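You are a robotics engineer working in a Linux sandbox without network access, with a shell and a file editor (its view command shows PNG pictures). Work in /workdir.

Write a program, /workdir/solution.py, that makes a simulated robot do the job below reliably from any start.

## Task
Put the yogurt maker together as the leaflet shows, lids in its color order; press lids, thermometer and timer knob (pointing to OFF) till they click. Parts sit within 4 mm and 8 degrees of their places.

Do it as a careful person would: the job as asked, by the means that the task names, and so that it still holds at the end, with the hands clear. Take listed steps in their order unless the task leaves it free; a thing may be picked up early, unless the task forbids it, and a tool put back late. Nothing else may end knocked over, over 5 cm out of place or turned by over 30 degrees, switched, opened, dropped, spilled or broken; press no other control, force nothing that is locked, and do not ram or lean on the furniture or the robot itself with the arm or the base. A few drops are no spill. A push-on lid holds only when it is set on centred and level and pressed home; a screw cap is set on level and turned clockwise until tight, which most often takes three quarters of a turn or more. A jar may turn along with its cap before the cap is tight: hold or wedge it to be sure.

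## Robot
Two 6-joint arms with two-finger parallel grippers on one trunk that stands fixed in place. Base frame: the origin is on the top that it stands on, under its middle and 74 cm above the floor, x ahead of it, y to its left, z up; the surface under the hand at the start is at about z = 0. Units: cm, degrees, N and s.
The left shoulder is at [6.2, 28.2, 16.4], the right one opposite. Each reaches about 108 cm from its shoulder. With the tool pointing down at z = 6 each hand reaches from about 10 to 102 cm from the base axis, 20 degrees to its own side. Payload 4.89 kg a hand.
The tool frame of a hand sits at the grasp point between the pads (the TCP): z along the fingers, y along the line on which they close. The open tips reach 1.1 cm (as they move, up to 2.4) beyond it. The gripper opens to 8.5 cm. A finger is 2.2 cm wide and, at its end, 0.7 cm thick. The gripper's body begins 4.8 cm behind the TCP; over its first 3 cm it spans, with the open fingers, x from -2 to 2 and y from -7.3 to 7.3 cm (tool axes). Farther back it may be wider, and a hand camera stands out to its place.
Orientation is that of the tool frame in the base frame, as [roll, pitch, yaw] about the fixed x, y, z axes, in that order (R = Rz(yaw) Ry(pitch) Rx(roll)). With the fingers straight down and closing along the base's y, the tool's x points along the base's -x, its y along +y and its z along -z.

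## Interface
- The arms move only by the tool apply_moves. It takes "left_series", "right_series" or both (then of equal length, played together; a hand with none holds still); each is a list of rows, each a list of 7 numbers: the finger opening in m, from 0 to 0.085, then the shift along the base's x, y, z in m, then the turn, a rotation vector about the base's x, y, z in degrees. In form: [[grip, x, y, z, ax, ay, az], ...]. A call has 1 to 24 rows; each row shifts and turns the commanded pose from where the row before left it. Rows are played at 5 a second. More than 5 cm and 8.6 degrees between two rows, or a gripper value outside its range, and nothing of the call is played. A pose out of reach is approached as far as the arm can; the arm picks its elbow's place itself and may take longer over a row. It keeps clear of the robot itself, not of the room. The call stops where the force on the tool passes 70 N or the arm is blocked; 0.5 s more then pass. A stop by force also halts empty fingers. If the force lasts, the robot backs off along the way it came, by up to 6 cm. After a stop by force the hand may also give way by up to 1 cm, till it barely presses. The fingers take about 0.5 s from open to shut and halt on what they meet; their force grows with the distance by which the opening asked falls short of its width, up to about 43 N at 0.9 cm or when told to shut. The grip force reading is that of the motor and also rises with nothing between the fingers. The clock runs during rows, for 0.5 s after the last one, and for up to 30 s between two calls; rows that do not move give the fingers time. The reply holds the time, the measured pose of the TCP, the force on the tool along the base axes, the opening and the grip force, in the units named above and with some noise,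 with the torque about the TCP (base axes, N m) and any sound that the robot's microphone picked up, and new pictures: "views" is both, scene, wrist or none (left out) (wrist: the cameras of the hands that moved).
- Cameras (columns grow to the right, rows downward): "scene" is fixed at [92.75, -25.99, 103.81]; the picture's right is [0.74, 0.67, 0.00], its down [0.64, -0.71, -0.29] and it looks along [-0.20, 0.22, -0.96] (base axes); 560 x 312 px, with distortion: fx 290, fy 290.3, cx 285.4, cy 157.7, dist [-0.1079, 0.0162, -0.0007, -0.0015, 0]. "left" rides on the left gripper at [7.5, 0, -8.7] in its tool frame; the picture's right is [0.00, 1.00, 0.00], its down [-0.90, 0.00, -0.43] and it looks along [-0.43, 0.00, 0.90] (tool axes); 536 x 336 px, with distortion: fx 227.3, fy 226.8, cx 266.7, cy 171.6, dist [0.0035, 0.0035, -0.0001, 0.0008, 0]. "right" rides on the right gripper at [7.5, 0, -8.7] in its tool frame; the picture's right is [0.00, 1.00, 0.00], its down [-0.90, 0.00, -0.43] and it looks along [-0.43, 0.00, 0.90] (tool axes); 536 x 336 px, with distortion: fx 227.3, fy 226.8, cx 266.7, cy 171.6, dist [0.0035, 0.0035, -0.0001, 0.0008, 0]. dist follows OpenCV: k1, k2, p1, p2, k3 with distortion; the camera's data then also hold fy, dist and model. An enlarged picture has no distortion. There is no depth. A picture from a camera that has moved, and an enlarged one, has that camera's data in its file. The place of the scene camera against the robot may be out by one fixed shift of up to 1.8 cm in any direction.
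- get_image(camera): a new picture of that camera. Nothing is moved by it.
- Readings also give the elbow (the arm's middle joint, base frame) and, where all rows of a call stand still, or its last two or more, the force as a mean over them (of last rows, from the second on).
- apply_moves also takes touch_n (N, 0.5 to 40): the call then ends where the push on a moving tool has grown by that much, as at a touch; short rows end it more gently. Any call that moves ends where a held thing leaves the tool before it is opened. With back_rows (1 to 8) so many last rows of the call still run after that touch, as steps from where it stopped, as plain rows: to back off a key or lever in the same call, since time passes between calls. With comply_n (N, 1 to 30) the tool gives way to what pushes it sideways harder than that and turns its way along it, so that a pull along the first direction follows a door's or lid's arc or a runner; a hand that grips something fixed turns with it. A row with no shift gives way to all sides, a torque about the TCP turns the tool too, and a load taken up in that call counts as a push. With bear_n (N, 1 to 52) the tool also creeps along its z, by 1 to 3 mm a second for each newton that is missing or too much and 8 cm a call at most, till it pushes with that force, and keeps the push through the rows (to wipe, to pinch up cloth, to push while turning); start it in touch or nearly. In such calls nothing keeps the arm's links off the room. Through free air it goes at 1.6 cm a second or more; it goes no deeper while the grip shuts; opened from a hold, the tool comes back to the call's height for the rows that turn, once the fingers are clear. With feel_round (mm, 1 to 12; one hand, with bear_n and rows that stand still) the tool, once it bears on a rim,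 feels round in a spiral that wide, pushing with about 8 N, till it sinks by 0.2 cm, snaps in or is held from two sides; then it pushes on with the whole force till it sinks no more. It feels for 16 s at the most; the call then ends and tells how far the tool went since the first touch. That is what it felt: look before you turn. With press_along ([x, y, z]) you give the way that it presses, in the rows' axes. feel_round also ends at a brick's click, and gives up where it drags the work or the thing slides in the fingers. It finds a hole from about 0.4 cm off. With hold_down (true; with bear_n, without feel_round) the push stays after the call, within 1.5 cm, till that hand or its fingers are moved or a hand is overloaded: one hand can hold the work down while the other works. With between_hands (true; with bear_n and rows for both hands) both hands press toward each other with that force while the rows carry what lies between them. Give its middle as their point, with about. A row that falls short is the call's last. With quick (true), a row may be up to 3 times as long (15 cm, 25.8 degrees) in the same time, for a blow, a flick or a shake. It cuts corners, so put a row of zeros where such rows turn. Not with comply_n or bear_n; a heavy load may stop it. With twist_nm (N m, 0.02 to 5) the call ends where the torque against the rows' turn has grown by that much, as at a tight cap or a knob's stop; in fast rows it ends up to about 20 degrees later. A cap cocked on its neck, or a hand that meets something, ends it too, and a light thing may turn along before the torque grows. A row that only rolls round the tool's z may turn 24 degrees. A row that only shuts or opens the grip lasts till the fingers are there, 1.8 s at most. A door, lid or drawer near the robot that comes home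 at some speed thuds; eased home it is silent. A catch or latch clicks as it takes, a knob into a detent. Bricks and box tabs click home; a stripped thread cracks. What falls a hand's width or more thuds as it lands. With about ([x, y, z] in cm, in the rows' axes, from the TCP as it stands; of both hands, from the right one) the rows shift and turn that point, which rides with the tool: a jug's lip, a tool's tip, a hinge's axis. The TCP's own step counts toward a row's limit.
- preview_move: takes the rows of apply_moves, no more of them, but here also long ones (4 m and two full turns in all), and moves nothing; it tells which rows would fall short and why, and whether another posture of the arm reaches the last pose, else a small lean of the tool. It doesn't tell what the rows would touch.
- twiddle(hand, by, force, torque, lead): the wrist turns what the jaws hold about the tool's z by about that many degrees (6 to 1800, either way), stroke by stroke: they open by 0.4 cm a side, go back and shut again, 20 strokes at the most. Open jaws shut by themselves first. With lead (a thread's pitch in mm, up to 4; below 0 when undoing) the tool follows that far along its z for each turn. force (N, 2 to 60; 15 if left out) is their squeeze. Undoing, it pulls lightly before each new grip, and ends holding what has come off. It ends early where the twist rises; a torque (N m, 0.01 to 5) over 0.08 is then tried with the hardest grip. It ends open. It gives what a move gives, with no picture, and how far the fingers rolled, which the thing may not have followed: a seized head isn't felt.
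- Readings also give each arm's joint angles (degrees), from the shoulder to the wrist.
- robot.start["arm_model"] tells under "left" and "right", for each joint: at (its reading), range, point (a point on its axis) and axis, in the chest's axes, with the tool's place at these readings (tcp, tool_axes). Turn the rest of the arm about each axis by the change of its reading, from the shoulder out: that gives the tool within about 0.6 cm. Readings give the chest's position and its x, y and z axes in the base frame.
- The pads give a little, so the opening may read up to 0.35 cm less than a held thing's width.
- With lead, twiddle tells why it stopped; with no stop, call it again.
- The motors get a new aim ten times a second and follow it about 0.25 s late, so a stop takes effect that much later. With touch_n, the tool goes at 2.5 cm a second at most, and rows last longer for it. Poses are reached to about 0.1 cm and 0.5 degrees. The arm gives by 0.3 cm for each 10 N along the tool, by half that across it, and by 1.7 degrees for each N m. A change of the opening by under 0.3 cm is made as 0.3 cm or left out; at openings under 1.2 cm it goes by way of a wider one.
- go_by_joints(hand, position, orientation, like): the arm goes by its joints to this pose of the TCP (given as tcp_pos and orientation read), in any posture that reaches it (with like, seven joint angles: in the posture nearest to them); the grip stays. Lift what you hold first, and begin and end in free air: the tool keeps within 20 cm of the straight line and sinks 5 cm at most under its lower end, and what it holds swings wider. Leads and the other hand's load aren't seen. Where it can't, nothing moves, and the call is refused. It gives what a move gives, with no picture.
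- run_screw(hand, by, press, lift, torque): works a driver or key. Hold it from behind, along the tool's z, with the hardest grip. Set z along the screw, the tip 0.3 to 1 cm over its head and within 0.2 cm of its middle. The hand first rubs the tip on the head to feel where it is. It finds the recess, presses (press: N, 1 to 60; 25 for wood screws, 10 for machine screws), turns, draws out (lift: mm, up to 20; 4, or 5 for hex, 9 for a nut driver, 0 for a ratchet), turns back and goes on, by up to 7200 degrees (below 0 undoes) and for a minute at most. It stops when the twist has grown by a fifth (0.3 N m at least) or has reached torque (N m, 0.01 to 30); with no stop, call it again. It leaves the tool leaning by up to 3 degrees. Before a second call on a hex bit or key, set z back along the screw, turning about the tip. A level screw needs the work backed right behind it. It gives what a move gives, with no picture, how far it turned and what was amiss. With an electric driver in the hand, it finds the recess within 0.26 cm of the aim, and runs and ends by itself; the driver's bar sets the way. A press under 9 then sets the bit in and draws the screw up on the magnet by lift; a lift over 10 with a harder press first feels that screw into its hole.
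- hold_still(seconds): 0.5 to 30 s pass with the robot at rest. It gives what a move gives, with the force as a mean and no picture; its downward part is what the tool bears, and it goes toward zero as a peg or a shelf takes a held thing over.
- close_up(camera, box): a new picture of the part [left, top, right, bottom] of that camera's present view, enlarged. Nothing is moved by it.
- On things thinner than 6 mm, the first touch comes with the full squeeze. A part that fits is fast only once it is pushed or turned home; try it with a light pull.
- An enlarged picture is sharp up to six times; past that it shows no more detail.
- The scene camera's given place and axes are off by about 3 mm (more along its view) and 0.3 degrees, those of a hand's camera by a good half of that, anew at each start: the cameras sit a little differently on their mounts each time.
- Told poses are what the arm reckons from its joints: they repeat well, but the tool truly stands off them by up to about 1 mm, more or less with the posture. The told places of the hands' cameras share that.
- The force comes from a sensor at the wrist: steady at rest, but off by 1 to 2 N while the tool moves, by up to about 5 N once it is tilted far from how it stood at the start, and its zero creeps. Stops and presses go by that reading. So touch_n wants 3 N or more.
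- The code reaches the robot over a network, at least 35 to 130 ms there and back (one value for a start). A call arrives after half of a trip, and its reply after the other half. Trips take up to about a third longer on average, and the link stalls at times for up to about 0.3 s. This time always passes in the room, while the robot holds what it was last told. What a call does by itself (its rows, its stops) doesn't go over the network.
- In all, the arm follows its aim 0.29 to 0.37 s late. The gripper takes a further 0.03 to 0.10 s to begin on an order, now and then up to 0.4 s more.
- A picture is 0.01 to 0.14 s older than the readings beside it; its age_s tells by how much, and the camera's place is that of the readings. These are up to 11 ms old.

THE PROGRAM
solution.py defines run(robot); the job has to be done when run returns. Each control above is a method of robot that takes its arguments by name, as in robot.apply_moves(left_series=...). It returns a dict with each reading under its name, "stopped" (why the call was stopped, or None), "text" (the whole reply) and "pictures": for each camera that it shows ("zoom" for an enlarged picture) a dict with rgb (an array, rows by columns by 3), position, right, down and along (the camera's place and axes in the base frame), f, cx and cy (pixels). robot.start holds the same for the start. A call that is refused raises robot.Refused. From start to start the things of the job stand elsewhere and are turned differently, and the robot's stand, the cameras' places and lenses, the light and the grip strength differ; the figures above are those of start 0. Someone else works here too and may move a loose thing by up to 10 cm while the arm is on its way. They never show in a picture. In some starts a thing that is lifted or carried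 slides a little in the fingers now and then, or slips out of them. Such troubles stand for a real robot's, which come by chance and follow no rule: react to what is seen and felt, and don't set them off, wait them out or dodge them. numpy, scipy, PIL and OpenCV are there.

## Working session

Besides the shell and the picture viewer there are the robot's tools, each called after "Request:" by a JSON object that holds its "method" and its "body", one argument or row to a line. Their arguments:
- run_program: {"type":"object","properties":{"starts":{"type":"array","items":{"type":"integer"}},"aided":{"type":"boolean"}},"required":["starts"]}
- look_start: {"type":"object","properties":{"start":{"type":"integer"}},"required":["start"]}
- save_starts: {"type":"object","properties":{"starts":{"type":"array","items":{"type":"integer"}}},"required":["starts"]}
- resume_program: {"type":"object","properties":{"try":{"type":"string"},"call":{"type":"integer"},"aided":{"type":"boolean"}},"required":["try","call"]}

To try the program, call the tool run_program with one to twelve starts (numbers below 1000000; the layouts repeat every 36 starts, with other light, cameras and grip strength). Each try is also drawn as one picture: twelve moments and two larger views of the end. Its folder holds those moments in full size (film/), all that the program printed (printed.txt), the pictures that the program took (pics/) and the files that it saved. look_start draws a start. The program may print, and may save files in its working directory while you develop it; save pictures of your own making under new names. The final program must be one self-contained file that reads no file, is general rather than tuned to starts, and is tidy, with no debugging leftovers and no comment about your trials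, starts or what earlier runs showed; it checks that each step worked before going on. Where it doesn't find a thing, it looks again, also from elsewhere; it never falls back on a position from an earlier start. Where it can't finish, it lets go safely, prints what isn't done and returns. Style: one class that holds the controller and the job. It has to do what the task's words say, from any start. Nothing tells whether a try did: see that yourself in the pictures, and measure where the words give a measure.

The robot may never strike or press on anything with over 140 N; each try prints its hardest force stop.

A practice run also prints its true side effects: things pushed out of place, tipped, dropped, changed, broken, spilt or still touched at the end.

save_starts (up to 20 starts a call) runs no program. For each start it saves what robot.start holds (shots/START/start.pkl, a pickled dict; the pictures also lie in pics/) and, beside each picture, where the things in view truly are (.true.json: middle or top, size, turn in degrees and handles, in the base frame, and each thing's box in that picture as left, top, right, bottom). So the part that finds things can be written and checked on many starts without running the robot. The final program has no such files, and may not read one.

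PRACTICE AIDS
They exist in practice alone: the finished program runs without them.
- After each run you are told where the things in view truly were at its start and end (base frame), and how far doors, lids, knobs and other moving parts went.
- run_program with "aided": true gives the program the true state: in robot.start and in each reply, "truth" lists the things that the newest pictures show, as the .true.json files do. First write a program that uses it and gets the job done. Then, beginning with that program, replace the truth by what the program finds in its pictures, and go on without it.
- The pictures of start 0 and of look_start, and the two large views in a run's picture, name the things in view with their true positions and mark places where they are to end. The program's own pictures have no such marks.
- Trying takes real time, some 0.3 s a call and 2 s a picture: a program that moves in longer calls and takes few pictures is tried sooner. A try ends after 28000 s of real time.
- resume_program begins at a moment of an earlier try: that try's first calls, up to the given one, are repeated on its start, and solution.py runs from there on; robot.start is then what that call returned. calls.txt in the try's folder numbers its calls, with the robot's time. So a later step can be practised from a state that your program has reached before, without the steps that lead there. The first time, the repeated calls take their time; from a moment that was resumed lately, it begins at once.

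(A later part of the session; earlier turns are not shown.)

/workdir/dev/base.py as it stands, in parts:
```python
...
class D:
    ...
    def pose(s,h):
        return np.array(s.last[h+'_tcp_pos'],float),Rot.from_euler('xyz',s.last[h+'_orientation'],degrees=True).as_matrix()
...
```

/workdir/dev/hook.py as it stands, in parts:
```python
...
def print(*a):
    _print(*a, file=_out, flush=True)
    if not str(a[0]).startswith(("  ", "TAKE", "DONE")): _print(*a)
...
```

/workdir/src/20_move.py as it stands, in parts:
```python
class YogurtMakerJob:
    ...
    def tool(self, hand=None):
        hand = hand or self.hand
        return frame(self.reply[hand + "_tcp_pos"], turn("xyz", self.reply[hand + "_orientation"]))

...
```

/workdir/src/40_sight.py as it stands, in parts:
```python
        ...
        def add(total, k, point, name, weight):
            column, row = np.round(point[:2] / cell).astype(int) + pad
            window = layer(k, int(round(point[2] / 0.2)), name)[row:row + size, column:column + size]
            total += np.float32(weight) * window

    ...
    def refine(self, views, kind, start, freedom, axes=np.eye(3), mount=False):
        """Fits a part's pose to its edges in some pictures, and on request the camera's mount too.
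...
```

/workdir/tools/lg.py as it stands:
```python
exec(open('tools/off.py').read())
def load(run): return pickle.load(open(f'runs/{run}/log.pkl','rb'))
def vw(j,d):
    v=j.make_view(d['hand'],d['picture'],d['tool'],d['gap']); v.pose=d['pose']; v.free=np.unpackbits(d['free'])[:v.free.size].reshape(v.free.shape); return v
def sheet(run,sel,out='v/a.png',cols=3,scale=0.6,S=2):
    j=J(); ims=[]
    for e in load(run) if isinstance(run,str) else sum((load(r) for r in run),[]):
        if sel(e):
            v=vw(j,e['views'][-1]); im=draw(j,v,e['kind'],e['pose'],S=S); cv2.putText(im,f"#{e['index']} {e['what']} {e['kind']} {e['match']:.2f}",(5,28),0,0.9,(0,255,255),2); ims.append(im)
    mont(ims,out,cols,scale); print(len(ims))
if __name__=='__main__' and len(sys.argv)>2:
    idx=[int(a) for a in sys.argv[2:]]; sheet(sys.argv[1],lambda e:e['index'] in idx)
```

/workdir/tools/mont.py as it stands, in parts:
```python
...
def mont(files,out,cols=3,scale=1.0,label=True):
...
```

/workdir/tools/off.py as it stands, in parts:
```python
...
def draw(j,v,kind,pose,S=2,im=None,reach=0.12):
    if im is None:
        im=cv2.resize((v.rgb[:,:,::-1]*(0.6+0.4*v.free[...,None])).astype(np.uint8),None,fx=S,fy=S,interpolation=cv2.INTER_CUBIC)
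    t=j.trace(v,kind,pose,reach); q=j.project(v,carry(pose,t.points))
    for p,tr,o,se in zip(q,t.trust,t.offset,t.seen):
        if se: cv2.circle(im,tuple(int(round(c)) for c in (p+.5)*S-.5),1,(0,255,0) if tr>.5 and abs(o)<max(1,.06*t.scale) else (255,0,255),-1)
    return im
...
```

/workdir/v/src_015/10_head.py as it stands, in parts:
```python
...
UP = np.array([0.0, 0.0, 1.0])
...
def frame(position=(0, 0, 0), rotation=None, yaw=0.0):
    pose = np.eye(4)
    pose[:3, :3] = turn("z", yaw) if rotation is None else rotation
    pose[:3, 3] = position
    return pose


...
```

Request:
{"method": "run_program", "body": {
  "starts": [0,2,35,3],
  "aided": true
}}

```text
start 0: the program ran to its end; ended at 899 s after 592 calls; force stops 0; side effects: none; picture: runs/021_start0/film.png
truly, at the start (base frame, cm): yogurt maker base middle [62.0, -0.7, 2.9], turned 91.0 degrees; jar rack middle [53.8, -31.2, 2.8], turned 94.0 degrees; yogurt jar middle [74.7, -37.5, 3.9], turned 94.0 degrees; yogurt jar middle [66.9, -38.1, 3.9], turned 94.0 degrees; yogurt jar middle [74.2, -29.6, 3.9], turned 94.0 degrees; yogurt jar middle [66.3, -30.2, 3.9], turned 94.0 degrees; yogurt jar middle [73.6, -21.8, 3.9], turned 94.0 degrees; yogurt jar middle [65.7, -22.3, 3.9], turned 94.0 degrees; clear cover middle [54.1, 28.4, 4.4], turned 87.0 degrees; red jar lid middle [66.9, 26.6, 1.1], turned 87.0 degrees; red jar lid middle [75.2, 34.1, 1.1], turned 87.0 degrees; yellow jar lid middle [74.3, 18.2, 1.1], turned 87.0 degrees; yellow jar lid middle [67.4, 34.6, 1.1], turned 87.0 degrees; blue jar lid middle [74.7, 26.2, 1.1], turned 87.0 degrees; blue jar lid middle [66.5, 18.6, 1.1], turned 87.0 degrees; dial thermometer middle [77.7, 39.6, 2.2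], turned -92.0 degrees
truly, at the end (base frame, cm): yogurt maker base middle [62.0, -0.7, 2.9], turned 91.0 degrees; jar rack middle [59.8, -0.6, 4.5], turned 90.0 degrees; yogurt jar middle [63.8, 6.6, 5.6], turned 139.0 degrees; yogurt jar middle [55.9, 6.5, 5.6], turned 55.0 degrees; yogurt jar middle [63.6, -0.7, 5.6], turned 129.0 degrees; yogurt jar middle [55.9, -0.8, 5.6], turned 134.0 degrees; yogurt jar middle [63.7, -7.9, 5.6], turned 94.0 degrees; yogurt jar middle [55.9, -7.9, 5.6], turned 175.0 degrees; clear cover middle [59.9, -0.9, 8.9], turned 90.0 degrees; red jar lid middle [63.7, -7.9, 8.7], turned 86.0 degrees; red jar lid middle [55.9, -7.9, 8.7], turned 132.0 degrees; yellow jar lid middle [63.6, -0.7, 8.7], turned 52.0 degrees; yellow jar lid middle [55.9, -0.8, 8.7], turned 86.0 degrees; blue jar lid middle [63.8, 6.6, 8.7], turned 86.0 degrees; blue jar lid middle [55.9, 6.5, 8.7], turned 86.0 degrees; dial thermometer middle [59.8, 6.3, 9.7], turned 90.0 degrees
SLID knob c38 [-0.27 -0.08  0.16] [ 0.   -0.    0.68] gap 2.68
Trying again: a pose is out of reach
Trying again: a pose is out of reach
Trying again: a pose is out of reach
Trying again: a pose is out of reach
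SLID thermometer c545 [ 0.32  0.12 -0.3 ] [ 0. -0.  0.] gap 3.36

start 2: the program ran to its end; ended at 1501 s after 815 calls; force stops 0; side effects: none; picture: runs/021_start2/film.png
truly, at the start (base frame, cm): yogurt maker base middle [57.5, -5.7, 2.9], turned 86.0 degrees; jar rack middle [49.5, -33.6, 2.8], turned 85.0 degrees; yogurt jar middle [69.2, -43.0, 3.9], turned 85.0 degrees; yogurt jar middle [61.3, -42.4, 3.9], turned 85.0 degrees; yogurt jar middle [69.9, -35.1, 3.9], turned 85.0 degrees; yogurt jar middle [62.0, -34.5, 3.9], turned 85.0 degrees; yogurt jar middle [70.5, -27.3, 3.9], turned 85.0 degrees; yogurt jar middle [61.7, -27.5, 3.9], turned 23.0 degrees; clear cover middle [49.9, 22.7, 4.4], turned 91.0 degrees; red jar lid middle [62.8, 22.0, 1.1], turned 91.0 degrees; red jar lid middle [70.4, 30.2, 1.1], turned 91.0 degrees; yellow jar lid middle [70.8, 14.2, 1.1], turned 91.0 degrees; yellow jar lid middle [62.6, 30.0, 1.1], turned 91.0 degrees; blue jar lid middle [70.6, 22.2, 1.1], turned 91.0 degrees; blue jar lid middle [63.0, 14.0, 1.1], turned 91.0 degrees; dial thermometer middle [68.5, 36.4, 2.2], turned 107.0 degrees
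truly, at the end (base frame, cm): yogurt maker base middle [57.5, -5.7, 2.9], turned 86.0 degrees; jar rack middle [55.5, -5.5, 4.5], turned 86.0 degrees; yogurt jar middle [59.8, 1.4, 5.6], turned 120.0 degrees; yogurt jar middle [52.2, 2.0, 5.6], turned 40.0 degrees; yogurt jar middle [59.4, -5.8, 5.6], turned 45.0 degrees; yogurt jar middle [51.6, -5.2, 5.6], turned 45.0 degrees; yogurt jar middle [58.8, -12.9, 5.6], turned 5.0 degrees; yogurt jar middle [51.0, -12.4, 5.6], turned 109.0 degrees; clear cover middle [55.4, -5.7, 8.9], turned 86.0 degrees; red jar lid middle [51.0, -12.4, 8.7], turned 91.0 degrees; red jar lid middle [58.8, -12.9, 8.7], turned 127.0 degrees; yellow jar lid middle [59.4, -5.8, 8.7], turned 127.0 degrees; yellow jar lid middle [51.6, -5.2, 8.7], turned 91.0 degrees; blue jar lid middle [59.8, 1.4, 8.7], turned 91.0 degrees; blue jar lid middle [52.2, 2.0, 8.7], turned 92.0 degrees; dial thermometer middle [56.1, 1.5, 12.2], turned 90.0 degrees
Trying again: a pose is out of reach
Trying again: a pose is out of reach
Trying again: a pose is out of reach
Trying again: a pose is out of reach
SLID thermometer c525 [ 0.24  0.02 -0.18] [ 0.  0. -0.] gap 3.27
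Trying again: the thermometer is not where it was
NOT SIGHTED thermometer c565
NOT SIGHTED thermometer c577
NOT SIGHTED thermometer c584
NOT SIGHTED thermometer c591
NOT SIGHTED thermometer c598
NOT SIGHTED thermometer c605
NOT SIGHTED thermometer c617
NOT SIGHTED thermometer c624
NOT SIGHTED thermometer c631
NOT SIGHTED thermometer c638
NOT SIGHTED thermometer c645
Trying again: no thermometer is in sight
NOT SIGHTED thermometer c659
NOT SIGHTED thermometer c666
NOT SIGHTED thermometer c673
NOT SIGHTED thermometer c680
NOT SIGHTED thermometer c687
Trying again: no thermometer is in sight
NOT SIGHTED thermometer c701
NOT SIGHTED thermometer c708
NOT SIGHTED thermometer c715
NOT SIGHTED thermometer c722
NOT SIGHTED thermometer c729
Trying again: no thermometer is in sight
NOT SIGHTED thermometer c743
NOT SIGHTED thermometer c750
NOT SIGHTED thermometer c757
NOT SIGHTED thermometer c764
NOT SIGHTED thermometer c771
Trying again: no thermometer is in sight
NOT SIGHTED thermometer c785
NOT SIGHTED thermometer c792
NOT SIGHTED thermometer c799
NOT SIGHTED thermometer c806
NOT SIGHTED thermometer c813
Trying again: no thermometer is in sight
CRASH Traceback (most recent call last):
  File "solution.py", line 1179, in run
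    YogurtMakerJob(Spy(robot)).run()
    ~~~~~~~~~~~~~~~~~~~~~~~~~~~~~~^^
  File "solution.py", line 1095, in run
    self.fit("thermometer", cover, frame((GROMMET_X, 0, GROMMET_H + HEAD_H)))
    ~~~~~~~~^^^^^^^^^^^^^^^^^^^^^^^^^^^^^^^^^^^^^^^^^^^^^^^^^^^^^^^^^^^^^^^^^
  File "solution.py", line 1158, in fit
    part = super().fit(*a); print(f"DONE {part.kind} c{self.robot.calls} t={self.reply['time_s']} in base {carry(inverse(self.base.pose), part.pose[:3, 3])}")
  File "solution.py", line 1071, in fit
    raise RuntimeError("gave up on the " + kind)
RuntimeError: gave up on the thermometer

start 35: the program ran to its end; ended at 205 s after 96 calls; force stops 0; side effects: none; picture: runs/021_start35/film.png
truly, at the start (base frame, cm): yogurt maker base middle [62.1, -1.1, 2.9], turned -6.0 degrees; jar rack middle [54.9, -28.5, 2.8], turned 83.0 degrees; yogurt jar middle [74.2, -38.6, 3.9], turned 83.0 degrees; yogurt jar middle [66.4, -37.6, 3.9], turned 83.0 degrees; yogurt jar middle [75.1, -30.7, 3.9], turned 83.0 degrees; yogurt jar middle [67.3, -29.8, 3.9], turned 83.0 degrees; yogurt jar middle [76.0, -22.9, 3.9], turned 83.0 degrees; yogurt jar middle [68.2, -22.0, 3.9], turned 83.0 degrees; clear cover middle [54.6, 26.8, 4.4], turned 92.0 degrees; red jar lid middle [67.6, 26.2, 1.1], turned 92.0 degrees; red jar lid middle [75.1, 34.5, 1.1], turned 92.0 degrees; yellow jar lid middle [75.7, 18.5, 1.1], turned 92.0 degrees; yellow jar lid middle [67.3, 34.2, 1.1], turned 92.0 degrees; blue jar lid middle [75.4, 26.5, 1.1], turned 92.0 degrees; blue jar lid middle [67.9, 18.2, 1.1], turned 92.0 degrees; dial thermometer middle [75.9, 46.3, 3.0], turned 165.0 degrees
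truly, at the end (base frame, cm): yogurt maker base middle [62.1, -1.1, 2.9], turned -6.0 degrees; jar rack middle [54.9, -28.5, 2.8], turned 83.0 degrees; yogurt jar middle [74.2, -38.6, 3.9], turned 83.0 degrees; yogurt jar middle [66.4, -37.6, 3.9], turned 83.0 degrees; yogurt jar middle [75.1, -30.7, 3.9], turned 83.0 degrees; yogurt jar middle [67.3, -29.8, 3.9], turned 83.0 degrees; yogurt jar middle [76.0, -22.9, 3.9], turned 83.0 degrees; yogurt jar middle [68.2, -22.0, 3.9], turned 83.0 degrees; clear cover middle [54.6, 26.8, 4.4], turned 92.0 degrees; red jar lid middle [67.6, 26.2, 1.1], turned 92.0 degrees; red jar lid middle [75.1, 34.5, 1.1], turned 92.0 degrees; yellow jar lid middle [75.7, 18.5, 1.1], turned 92.0 degrees; yellow jar lid middle [67.3, 34.2, 1.1], turned 92.0 degrees; blue jar lid middle [75.4, 26.5, 1.1], turned 92.0 degrees; blue jar lid middle [67.9, 18.2, 1.1], turned 92.0 degrees; dial thermometer middle [75.9, 46.3, 3.0], turned 165.0 degrees
Trying again: no knob is in sight
Trying again: no knob is in sight
Trying again: no knob is in sight
Trying again: no knob is in sight
Trying again: no knob is in sight
Trying again: no knob is in sight
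Trying again: no knob is in sight
CRASH Traceback (most recent call last):
  File "solution.py", line 1179, in run
    YogurtMakerJob(Spy(robot)).run()
    ~~~~~~~~~~~~~~~~~~~~~~~~~~~~~~^^
  File "solution.py", line 1088, in run
    self.fit("knob", base, frame((*SHAFT, PANEL_Z), yaw=180))
    ~~~~~~~~^^^^^^^^^^^^^^^^^^^^^^^^^^^^^^^^^^^^^^^^^^^^^^^^^
  File "solution.py", line 1158, in fit
    part = super().fit(*a); print(f"DONE {part.kind} c{self.robot.calls} t={self.reply['time_s']} in base {carry(inverse(self.base.pose), part.pose[:3, 3])}")
  File "solution.py", line 1071, in fit
    raise RuntimeError("gave up on the " + kind)
RuntimeError: gave up on the knob

start 3: the program ran to its end; ended at 848 s after 543 calls; force stops 0; side effects: none; picture: runs/021_start3/film.png
truly, at the start (base frame, cm): yogurt maker base middle [49.6, -7.0, 2.9], turned 90.0 degrees; jar rack middle [39.6, -34.7, 2.8], turned 93.0 degrees; yogurt jar middle [60.3, -41.5, 3.9], turned 93.0 degrees; yogurt jar middle [52.5, -41.9, 3.9], turned 93.0 degrees; yogurt jar middle [60.0, -33.7, 3.9], turned 93.0 degrees; yogurt jar middle [52.1, -34.0, 3.9], turned 93.0 degrees; yogurt jar middle [59.6, -25.8, 3.9], turned 93.0 degrees; yogurt jar middle [51.7, -26.1, 3.9], turned 93.0 degrees; clear cover middle [39.0, 21.9, 4.4], turned 91.0 degrees; red jar lid middle [51.9, 21.0, 1.1], turned 91.0 degrees; red jar lid middle [59.6, 29.1, 1.1], turned 91.0 degrees; yellow jar lid middle [59.8, 13.1, 1.1], turned 91.0 degrees; yellow jar lid middle [51.8, 29.0, 1.1], turned 91.0 degrees; blue jar lid middle [59.7, 21.1, 1.1], turned 91.0 degrees; blue jar lid middle [52.0, 13.0, 1.1], turned 91.0 degrees; dial thermometer middle [56.9, 35.9, 3.4], turned 91.0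 degrees
truly, at the end (base frame, cm): yogurt maker base middle [49.6, -7.0, 2.9], turned 90.0 degrees; jar rack middle [47.5, -7.0, 4.5], turned 90.0 degrees; yogurt jar middle [51.3, 0.3, 5.6], turned 133.0 degrees; yogurt jar middle [43.8, 0.2, 5.6], turned 53.0 degrees; yogurt jar middle [51.5, -6.9, 5.6], turned 133.0 degrees; yogurt jar middle [43.6, -7.0, 5.6], turned 135.0 degrees; yogurt jar middle [51.4, -14.2, 5.6], turned 93.0 degrees; yogurt jar middle [43.7, -14.2, 5.6], turned 178.0 degrees; clear cover middle [47.4, -7.0, 8.9], turned 90.0 degrees; red jar lid middle [51.4, -14.2, 8.7], turned 91.0 degrees; red jar lid middle [43.7, -14.2, 8.7], turned 126.0 degrees; yellow jar lid middle [43.6, -7.0, 8.7], turned 126.0 degrees; yellow jar lid middle [51.5, -6.9, 8.7], turned 91.0 degrees; blue jar lid middle [43.8, 0.2, 8.7], turned 91.0 degrees; blue jar lid middle [51.3, 0.3, 8.7], turned 91.0 degrees; dial thermometer middle [47.4, 0.2, 9.8], turned 90.0 degrees
Trying again: a pose is out of reach
SLID jar c98 [-0.17  0.06 -0.  ] [ 0. -0.  0.] gap 4.67
SLID jar c143 [-0.14  0.09  0.67] [-0.  0.  0.] gap 4.64
Trying again: a pose is out of reach
Trying again: a pose is out of reach
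Trying again: a pose is out of reach
```

```bash
cd /workdir && grep -B4 -A1 "out of reach" runs/021_start3/log.txt | cut -c1-190 | head -40; echo; grep -n "" runs/021_start2/log.txt | awk -F: '/DONE cover/{f=1} f' | cut -c1-200 | head -62; grep "search-survey" runs/021_start35/log.txt | head -9 | cut -c1-120
```

```text
  #19 c48 put knob at [58.04  0.51  4.13] yaw -90.1 tilt 0.0 m0.95 s1.00 
  c51 feel in press left 0.76 F [0.1, -0.3, 1.3]
  HEARD 106.3 ['heard: snap']
  c58 press peak 24.3 dz -0.16 snapped True
Trying again: a pose is out of reach
  #20 c62 search-sight knob at [57.92  0.39  3.97] yaw -84.0 tilt 0.0 m0.86 s0.00 
--
  #82 c265 put red at [ 51.41 -14.09   8.25] yaw 90.2 tilt 0.0 m0.99 s1.00 err [ 0.01  0.11 -0.03] yaw -0.8 truetilt 0
  c268 feel in press left 0.72 F [0.1, -0.5, 0.2]
  HEARD 454.4 ['heard: snap']
  c276 press peak 24.4 dz -0.25 snapped True
Trying again: a pose is out of reach
  #83 c280 search-sight red at [ 51.41 -14.09   8.  ] yaw 0.0 tilt 0.0 m0.95 s0.00 err [ 0.01  0.11 -0.08] yaw -91.0 truetilt 0
--
  #90 c304 put red at [ 43.69 -14.08   8.22] yaw 90.3 tilt 0.0 m0.99 s1.00 err [-0.01  0.02 -0.06] yaw -35.7 truetilt 0
  c308 feel in press left 0.77 F [-0.1, -0.1, 0.8]
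  HEARD 511.8 ['heard: snap']
  c315 press peak 21.2 dz -0.21 snapped True
Trying again: a pose is out of reach
  #91 c319 search-sight red at [ 43.69 -14.08   8.01] yaw 0.0 tilt 0.0 m0.97 s0.00 err [-0.01  0.12 -0.07] yaw -126.0 truetilt 0
--
  #98 c339 put yellow at [43.6  -6.91  8.21] yaw 90.3 tilt 0.0 m1.00 s1.00 err [ 0.    0.09 -0.07] yaw -35.7 truetilt 0
  c347 feel in press left 0.77 F [0.4, -0.3, 1.0]
  HEARD 567.2 ['heard: snap']
  c354 press peak 22.2 dz -0.21 snapped True
Trying again: a pose is out of reach
  #99 c358 search-sight yellow at [43.6  -6.91  8.  ] yaw 0.0 tilt 0.0 m0.97 s0.00 err [ 0.    0.09 -0.08] yaw -126.0 truetilt 0

310:DONE cover c486 t=730.3 in base [ 0.01 -0.16  5.02]
311:  #130 c492 search-sight thermometer at [67.5  34.13  2.2 ] yaw -112.9 tilt 90.0 m0.74 s0.00 err [ 0.08  0.03 -0.01] yaw 91.1 truetilt 90
312:  #130 c492 search-sight thermometer at [67.13 35.13  1.  ] yaw 45.0 tilt 145.0 m0.65 s0.00 err [-0.26 -0.26  0.85] yaw -111.0 truetilt 90
313:  #130 c492 search-sight thermometer at [66.38 36.01  1.  ] yaw -15.0 tilt 145.0 m0.65 s0.00 err [-0.64 -0.77  0.85] yaw -171.0 truetilt 90
314:  #130 c492 search-sight thermometer at [68.25 36.63  1.  ] yaw -135.0 tilt 145.0 m0.64 s0.00 err [-1.16 -0.78  0.85] yaw 69.0 truetilt 90
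315:  #130 c492 sight thermometer at [67.39 34.17  2.2 ] yaw -113.5 tilt 90.0 m0.51 s1.00 err [-0.02  0.07 -0.01] yaw 90.5 truetilt 90
316:  #130 c492 sight thermometer at [67.35 35.04  1.  ] yaw 44.4 tilt 145.0 m0.34 s1.00 err [-0.03 -0.35  0.85] yaw -111.6 truetilt 90
317:  #130 c492 sight thermometer at [66.23 35.85  1.  ] yaw -17.9 tilt 145.0 m0.28 s1.00 err [-0.81 -0.99  0.85] yaw -173.9 truetilt 90
318:  #130 c492 sight thermometer at [68.39 36.43  1.  ] yaw -128.9 tilt 145.0 m0.28 s1.00 err [-0.91 -1.08  0.85] yaw 75.1 truetilt 90
319:  #130 c492 sight thermometer at [67.36 34.22  2.39] yaw -112.8 tilt 89.1 m0.67 s1.00 err [-0.01  0.1   0.15] yaw 91.2 truetilt 90
320:TAKE thermometer c492 t=743.0 yaw 66 lean 0 room 0.52
321:  #131 c495 take thermometer at [67.36 34.2   2.39] yaw -113.3 tilt 89.1 m0.71 s1.00 err [0.01 0.07 0.15] yaw 90.7 truetilt 90
322:  #132 c499 take thermometer at [67.5  34.13  2.39] yaw -110.6 tilt 89.1 m0.68 s0.70 err [0.04 0.05 0.15] yaw 95.4 truetilt 90
323:  gap 3.39 held [ 0.23 -0.13  1.74]
324:  c505 sink left 0.19 F [-0.2, -0.6, 2.3] T [0.09, -0.02, -0.02]
325:  #135 c513 search-sight thermometer at [64.62 22.24  2.2 ] yaw 90.0 tilt 90.0 m0.77 s0.00 err [-0.08  0.04  0.09] yaw 92.0 truetilt 90
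326:  #135 c513 search-sight thermometer at [64.37 21.24  0.5 ] yaw 180.0 tilt 180.0 m0.66 s0.00 err [-0.33  1.54  0.9 ] yaw -178.0 truetilt 90
327:  #135 c513 search-sight thermometer at [63.62 21.99  1.  ] yaw -60.0 tilt 145.0 m0.62 s0.00 err [-0.36  1.04  0.95] yaw -58.0 truetilt 90
328:  #135 c513 search-sight thermometer at [65.62 22.11  2.2 ] yaw 75.0 tilt 90.0 m0.60 s0.00 err [ 0.28 -0.    0.09] yaw 77.0 truetilt 90
329:  #135 c513 sight thermometer at [64.77 22.21  2.2 ] yaw 87.7 tilt 90.0 m0.62 s1.00 err [-0.03  0.01  0.09] yaw 89.7 truetilt 90
330:  #135 c513 sight thermometer at [64.67 20.86  0.5 ] yaw -177.8 tilt 180.0 m0.28 s1.00 err [-0.03  1.16  0.9 ] yaw -175.8 truetilt 90
331:  #135 c513 sight thermometer at [63.69 21.67  1.  ] yaw -53.7 tilt 145.0 m0.22 s1.00 err [-0.16  0.81  0.95] yaw -51.7 truetilt 90
332:  #135 c513 sight thermometer at [64.99 22.19  2.2 ] yaw 86.0 tilt 90.0 m0.45 s1.00 err [ 0.11 -0.    0.09] yaw 88.0 truetilt 90
333:  #135 c513 sight thermometer at [64.78 22.2   2.28] yaw 87.0 tilt 89.6 m0.66 s1.00 err [-0.04  0.    0.16] yaw 89.0 truetilt 90
334:TAKE thermometer c513 t=789.8 yaw 88 lean 45 room 4.44
335:  #136 c517 take thermometer at [64.75 22.29  2.2 ] yaw 88.4 tilt 90.0 m0.78 s1.00 err [-0.02  0.09  0.09] yaw 90.4 truetilt 90
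336:  #137 c521 take thermometer at [64.62 22.29  2.2 ] yaw 87.7 tilt 90.0 m0.75 s0.72 err [-0.08  0.09  0.09] yaw 89.7 truetilt 90
337:  gap 3.27 held [-0.54  0.05  0.97]
338:  #138 c525 check_load thermometer at [55.84  1.8  20.09] yaw -90.2 tilt 0.0 m0.84 s0.71 err [-0.06  0.1   0.09] yaw 164.8 truetilt 0
339:  #138 c525 check_load thermometer at [55.94  2.03 20.11] yaw -90.2 tilt 0.0 m0.98 s0.70 err [0.05 0.33 0.11] yaw 164.8 truetilt 0
340:  #138 c525 check_load thermometer at [55.95  0.8  20.76] yaw -90.2 tilt 2.6 m0.81 s0.82 err [ 0.05 -0.79  0.76] yaw 164.8 truetilt 0
341:SLID thermometer c525 [ 0.24  0.02 -0.18] [ 0.  0. -0.] gap 3.27
342:  #139 c526 find_seat cover at [55.38 -5.38  5.02] yaw 85.9 tilt 0.0 m0.85 s0.91 err [-0.02  0.12 -0.03] yaw -0.1 truetilt 0
343:  #140 c527 find_seat grommet at [55.92  1.79 11.02] yaw 85.9 tilt 0.0 m1.00 s1.00 
344:  #141 c530 check_load thermometer at [55.88  1.82 16.68] yaw -90.1 tilt 0.1 m0.94 s0.70 err [0.09 0.32 0.08] yaw 164.9 truetilt 0
345:  load [ 0.02 -0.03  0.  ] [ 0. -0. -0.] gap 3.27
346:  c532 sink left 2.53 F [0.5, -0.2, -3.5] T [-0.17, 0.0, -0.01]
347:  #144 c540 search-sight thermometer at [55.79  1.29 14.74] yaw 85.9 tilt 0.0 m0.82 s0.00 err [-0.01 -0.11  0.04] yaw -19.1 truetilt 4
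348:  #144 c540 search-sight thermometer at [54.92  0.79 14.74] yaw 85.9 tilt 0.0 m0.51 s0.00 err [-0.88 -0.61  0.04] yaw -19.1 truetilt 4
349:  #144 c540 search-sight thermometer at [56.04  0.29 14.74] yaw 85.9 tilt 0.0 m0.50 s0.00 err [ 0.24 -1.11  0.04] yaw -19.1 truetilt 4
350:  #144 c540 search-sight thermometer at [55.54  2.29 14.74] yaw 85.9 tilt 0.0 m0.46 s0.00 err [-0.26  0.89  0.04] yaw -19.1 truetilt 4
351:  #144 c540 sight thermometer at [55.85  1.34 14.74] yaw 85.9 tilt 0.0 m0.66 s1.00 err [ 0.05 -0.06  0.04] yaw -19.1 truetilt 4
352:  #144 c540 sight dial at [55.86  1.23 14.74] yaw 101.4 tilt 0.0 m0.55 s1.00 err [ 0.06 -0.17  0.04] yaw -3.6 truetilt 4
353:  #144 c540 sight thermometer at [55.12  1.16 14.74] yaw 85.9 tilt 0.0 m0.20 s1.00 err [-0.68 -0.24  0.04] yaw -19.1 truetilt 4
354:  #144 c540 sight dial at [55.26  1.06 14.74] yaw 176.4 tilt 0.0 m0.16 s1.00 err [-0.54 -0.34  0.04] yaw 71.4 truetilt 4
355:  #144 c540 sight thermometer at [55.72  0.69 14.74] yaw 85.9 tilt 0.0 m0.29 s1.00 err [-0.08 -0.71  0.04] yaw -19.1 truetilt 4
356:  #144 c540 sight dial at [55.9   0.54 14.74] yaw -90.6 tilt 0.0 m0.13 s1.00 err [ 0.1  -0.86  0.04] yaw 164.4 truetilt 4
357:  #144 c540 sight thermometer at [55.85  1.92 14.74] yaw 85.9 tilt 0.0 m0.30 s1.00 err [0.05 0.52 0.04] yaw -19.1 truetilt 4
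358:  #144 c540 sight dial at [56.05  1.61 14.74] yaw 101.4 tilt 0.0 m0.21 s1.00 err [0.25 0.21 0.04] yaw -3.6 truetilt 4
359:  #144 c540 sight thermometer at [55.85  1.33 14.84] yaw 101.4 tilt 0.0 m0.72 s1.00 err [ 0.05 -0.07  0.14] yaw -3.6 truetilt 4
360:  #144 c540 sight dial at [55.8   1.25 14.83] yaw 104.9 tilt 0.0 m0.86 s1.00 err [-0.   -0.15  0.13] yaw -0.1 truetilt 4
361:TAKE thermometer c540 t=838.8 yaw 15 lean 0 room 2.05
362:  #145 c543 take thermometer at [55.75  1.3  14.83] yaw 104.9 tilt 0.0 m0.71 s1.00 err [-0.05 -0.1   0.13] yaw -0.1 truetilt 4
363:  #145 c543 take dial at [55.75  1.2  14.83] yaw 102.4 tilt 0.0 m0.94 s1.00 err [-0.05 -0.2   0.13] yaw -2.6 truetilt 4
364:  #146 c551 take thermometer at [55.75  1.27 14.83] yaw 102.4 tilt 0.0 m0.80 s0.66 err [-0.15 -0.13  0.13] yaw -2.6 truetilt 5
365:  #146 c551 take dial at [55.76  1.15 14.83] yaw 102.9 tilt 0.0 m0.95 s1.00 err [-0.14 -0.25  0.13] yaw -2.1 truetilt 5
366:  gap 3.45 held [0.05 0.   1.2 ]
367:  #147 c557 put thermometer at [55.77  1.5  14.86] yaw 86.8 tilt 0.0 m0.51 s1.00 err [-0.33 -0.    0.16] yaw -3.2 truetilt 4
368:  #147 c557 put dial at [56.1   1.49 14.86] yaw 162.3 tilt 0.0 m0.28 s1.00 err [ 0.   -0.01  0.16] yaw 72.3 truetilt 4
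369:Trying again: the thermometer is not where it was
370:  #150 c565 search-sight thermometer at [56.13  1.52 14.86] yaw 86.8 tilt 0.0 m0.71 s0.00 err [0.03 0.02 0.16] yaw -3.2 truetilt 4
371:  #150 c565 search-sight thermometer at [55.01  1.4  14.86] yaw 86.8 tilt 0.0 m0.51 s0.00 err [-1.09 -0.1   0.16] yaw -3.2 truetilt 4
  #19 c46 search-survey knob at [ 70.92 -44.82   0.5 ] yaw -36.0 tilt 0.0 m0.54 s0.00 
  #19 c46 search-survey rack at [ 54.92 -28.45   0.5 ] yaw 84.0 tilt 0.0 m0.81 s0.00 err [0.02 0.05 0.  ] yaw 1.0 trueti
  #19 c46 search-survey jar at [ 67.29 -29.82   0.5 ] yaw 0.0 tilt 0.0 m0.95 s0.00 err [-0.01 -0.02  0.  ] yaw -83.0 tru
  #19 c46 search-survey jar at [ 74.17 -38.57   0.5 ] yaw 0.0 tilt 0.0 m0.90 s0.00 err [-0.03  0.03  0.  ] yaw -83.0 tru
  #19 c46 search-survey jar at [ 75.17 -30.7    0.5 ] yaw 0.0 tilt 0.0 m0.90 s0.00 err [0.07 0.   0.  ] yaw -83.0 trueti
  #19 c46 search-survey jar at [ 66.42 -37.7    0.5 ] yaw 0.0 tilt 0.0 m0.86 s0.00 err [ 0.02 -0.1   0.  ] yaw -83.0 tru
  #19 c46 search-survey jar at [ 68.17 -21.95   0.5 ] yaw 0.0 tilt 0.0 m0.85 s0.00 err [-0.03  0.05  0.  ] yaw -83.0 tru
  #19 c46 search-survey jar at [ 76.04 -22.82   0.5 ] yaw 0.0 tilt 0.0 m0.82 s0.00 err [0.04 0.08 0.  ] yaw -83.0 trueti
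  #22 c54 search-survey knob at [ 70.92 -44.82   0.5 ] yaw -36.0 tilt 0.0 m0.54 s0.00 
```

```bash
cd /workdir && python3 - <<'E'
exec(open('tools/lg.py').read().split("if __name__")[0])
j=J(); L=load('021_start2'); ims=[]
for idx,k in ((138,1),(141,0),(147,1),(145,1)):
    e=[e for e in L if e['index']==idx][k]; v=vw(j,e['views'][-1]); ims.append(draw(j,v,e['kind'],e['pose'],S=2))
mont(ims,'v/a.png',2,0.75)
L=load('021_start35'); e=[e for e in L if e['kind']=='knob'][0]; ims=[]
for d in e['views']:
    v=vw(j,d); ims.append(draw(j,v,'knob',e['pose'],S=1))
mont(ims,'v/b.png',3,1)
E
```

```text
(no output)
```

View /workdir/v/a.png

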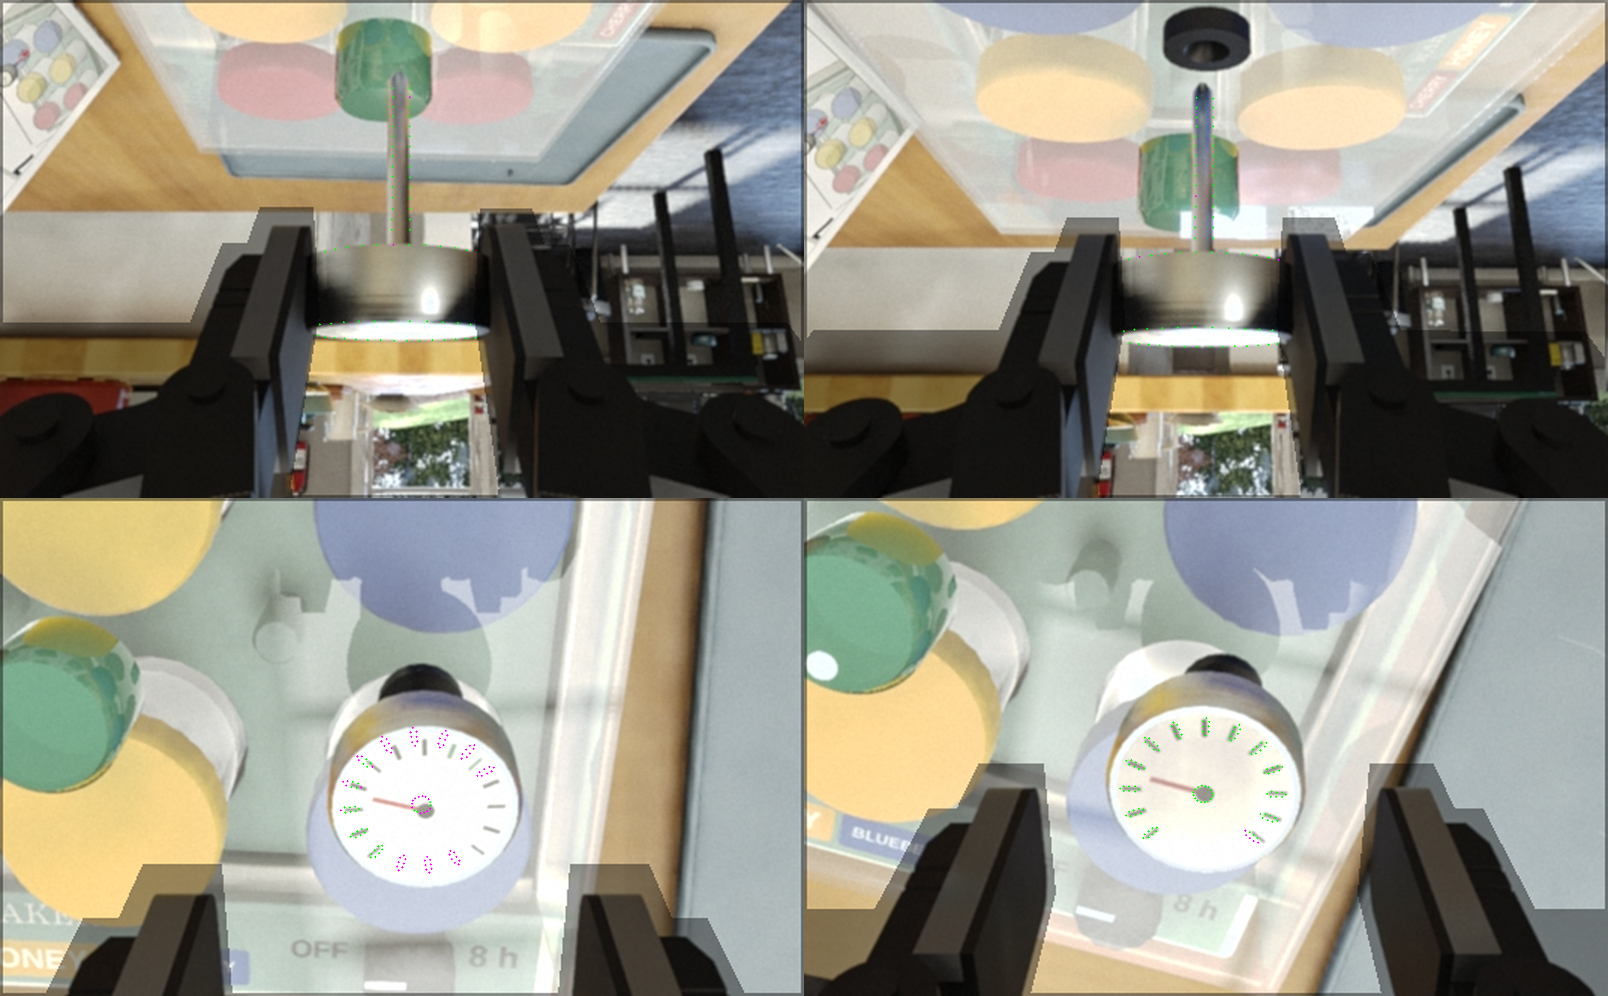

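View /workdir/v/b.png

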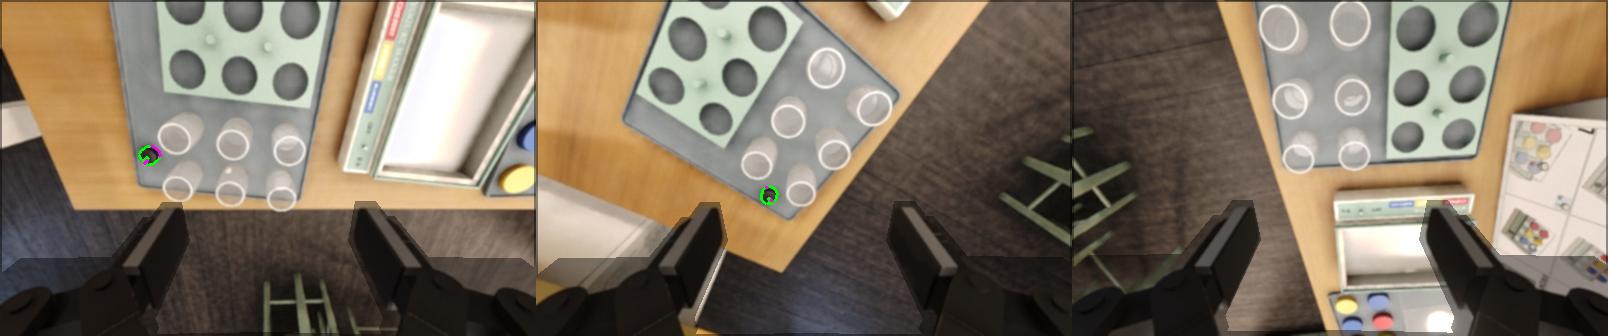

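```bash
cd /workdir && grep -n "" runs/021_start0/log.txt | awk -F: '/DONE cover/{f=1} f' | grep -v "search-\| sight " | cut -c1-170; cat > tools/t15.py <<'E'
exec(open('tools/ev.py').read())
E=[]
for r in ('021_start0','021_start2'):
    seen=set()
    for e in load(r):
        if e['kind']=='thermometer' and e['what']=='check_load' and e['index'] not in seen: seen.add(e['index']); E.append(e)
for HEAD_R,HEAD_H,STEM_R in [(1.695,1.2,.16),(1.72,1.2,.16),(1.75,1.2,.16),(1.695,1.25,.16),(1.72,1.25,.16),(1.695,1.3,.16),(1.695,1.2,.175)]:
    o=[]
    for e in E:
        v=vw(j,e['views'][-1]); c=np.array(e['true']['centre']); T=frame(c+2.5*UP,e['pose'][:3,:3])
        f=j.refine([v],'thermometer',T,(.5,.15,.5,0,0,0),v.tool[:3,:3]); o.append(f"{f.pose[:3,3]-T[:3,3]} m{f.match:.2f}")
    print(HEAD_R,HEAD_H,STEM_R,' '.join(o))
E
python3 tools/t15.py
```

```text
308:DONE cover c507 t=745.5 in base [ 0.05 -0.08  5.01]
318:TAKE thermometer c513 t=757.8 yaw -16 lean 0 room 2.62
319:  #131 c516 take thermometer at [75.25 40.02  2.2 ] yaw 163.4 tilt 90.0 m0.74 s1.00 err [ 0.04  0.01 -0.01] yaw -90.6 truetilt 90
320:  #132 c520 take thermometer at [75.26 40.05  2.2 ] yaw 163.9 tilt 90.0 m0.72 s0.64 err [ 0.06  0.05 -0.01] yaw -90.1 truetilt 90
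321:  gap 0.36 held [2.81 0.05 1.82]
322:  c525 sink left -0.03 F [-0.1, 0.6, 1.2] T [-0.07, -0.05, 0.01]
332:TAKE thermometer c533 t=803.6 yaw 88 lean 45 room 4.10
333:  #136 c537 take thermometer at [68.56 26.79  2.2 ] yaw 87.6 tilt 90.0 m0.81 s1.00 err [-0.04 -0.   -0.01] yaw -89.4 truetilt 90
334:  #137 c541 take thermometer at [68.61 26.86  2.2 ] yaw 87.1 tilt 90.0 m0.73 s0.73 err [-0.01  0.07 -0.01] yaw -91.9 truetilt 90
335:  gap 3.36 held [-0.61 -0.02  0.85]
336:  #138 c545 check_load thermometer at [59.88  6.58 19.97] yaw -90.0 tilt 0.4 m0.79 s0.73 err [ 0.09  0.06 -0.03] yaw -172.0 truetilt 1
337:  #138 c545 check_load thermometer at [59.88  6.96 20.  ] yaw -90.0 tilt 0.4 m0.96 s0.71 err [0.08 0.45 0.  ] yaw -172.0 truetilt 1
338:  #138 c545 check_load thermometer at [59.82  6.86 21.28] yaw -90.0 tilt 3.4 m0.81 s0.75 err [0.03 0.5  1.29] yaw -172.0 truetilt 1
339:SLID thermometer c545 [ 0.32  0.12 -0.3 ] [ 0. -0.  0.] gap 3.36
340:  #139 c546 find_seat cover at [59.86 -0.59  5.01] yaw 90.4 tilt 0.0 m0.90 s0.89 err [ 0.06  0.11 -0.04] yaw 0.4 truetilt 0
341:  #140 c547 find_seat grommet at [59.84  6.6  11.01] yaw 90.4 tilt 0.0 m1.00 s1.00 
342:  #141 c550 check_load thermometer at [59.76  6.55 16.7 ] yaw -89.9 tilt 0.2 m0.84 s0.71 err [-0.05  0.45  0.  ] yaw -171.9 truetilt 1
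343:  load [-0.05 -0.09  0.  ] [-0.  0. -0.] gap 3.36
344:  c552 sink left 2.29 F [0.4, -0.1, -0.5] T [0.21, 0.02, 0.03]
359:TAKE thermometer c560 t=851.9 yaw -8 lean 0 room 2.13
360:  #145 c563 take thermometer at [59.81  6.26 14.5 ] yaw 81.9 tilt 0.0 m0.80 s1.00 err [-0.09 -0.04  0.1 ] yaw 0.9 truetilt 2
361:  #145 c563 take dial at [59.84  6.26 14.5 ] yaw 82.4 tilt 0.0 m0.82 s1.00 err [-0.06 -0.04  0.1 ] yaw 1.4 truetilt 2
362:  #146 c567 take thermometer at [59.78  6.35 14.5 ] yaw 82.4 tilt 0.0 m0.82 s0.62 err [-0.12  0.05  0.1 ] yaw 1.4 truetilt 1
363:  #146 c567 take dial at [59.83  6.35 14.5 ] yaw 82.9 tilt 0.0 m0.81 s0.98 err [-0.07  0.05  0.1 ] yaw 1.9 truetilt 1
364:  gap 3.4 held [0.04 0.08 1.22]
365:  #147 c571 put thermometer at [59.79  6.29 14.52] yaw 91.0 tilt 0.0 m0.82 s1.00 err [-0.01 -0.01  0.12] yaw 1.0 truetilt 1
366:  #147 c571 put dial at [59.85  6.31 14.52] yaw 91.5 tilt 0.0 m0.81 s1.00 err [0.05 0.01 0.12] yaw 1.5 truetilt 1
367:  c575 feel in press left 0.68 F [-0.5, 0.6, 1.2]
368:  HEARD 892.7 ['heard: snap']
369:  c591 press peak 23.4 dz -2.37 snapped True
370:DONE thermometer c591 t=895.0 in base [ 7.03 -0.05 12.15]
1.695 1.2 0.16 [ 0.09 -0.7  -0.08] m0.87 [-0.04  0.49  0.01] m0.85 [0.04 0.33 0.11] m0.98 [0.08 0.37 0.08] m0.95
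1.72 1.2 0.16 [ 0.08  0.4  -0.01] m0.94 [-0.04  0.45  0.  ] m0.87 [ 0.04 -0.83  0.01] m0.86 [0.03 0.34 0.08] m0.93
1.75 1.2 0.16 [ 0.08  0.33 -0.01] m0.94 [-0.04  0.37 -0.01] m0.85 [0.04 0.21 0.1 ] m0.98 [0.08 0.24 0.07] m0.95
1.695 1.25 0.16 [ 0.08  0.14 -0.02] m0.96 [-0.04  0.17 -0.02] m0.91 [-0.06 -0.01  0.08] m0.84 [0.02 0.02 0.05] m0.91
1.72 1.25 0.16 [ 0.08  0.08 -0.03] m0.96 [-0.04  0.1  -0.03] m0.93 [-0.06 -0.07  0.08] m0.87 [ 0.02 -0.03  0.05] m0.89
1.695 1.3 0.16 [ 0.08 -0.21 -0.05] m0.97 [-0.04 -0.17 -0.05] m0.94 [ 0.04 -0.39  0.05] m0.96 [ 0.08 -0.36  0.02] m0.92
1.695 1.2 0.175 [ 0.09 -0.93 -0.11] m0.85 [-0.02  0.51  0.01] m0.97 [-0.07 -0.7   0.02] m0.78 [0.04 0.38 0.08] m0.97
```

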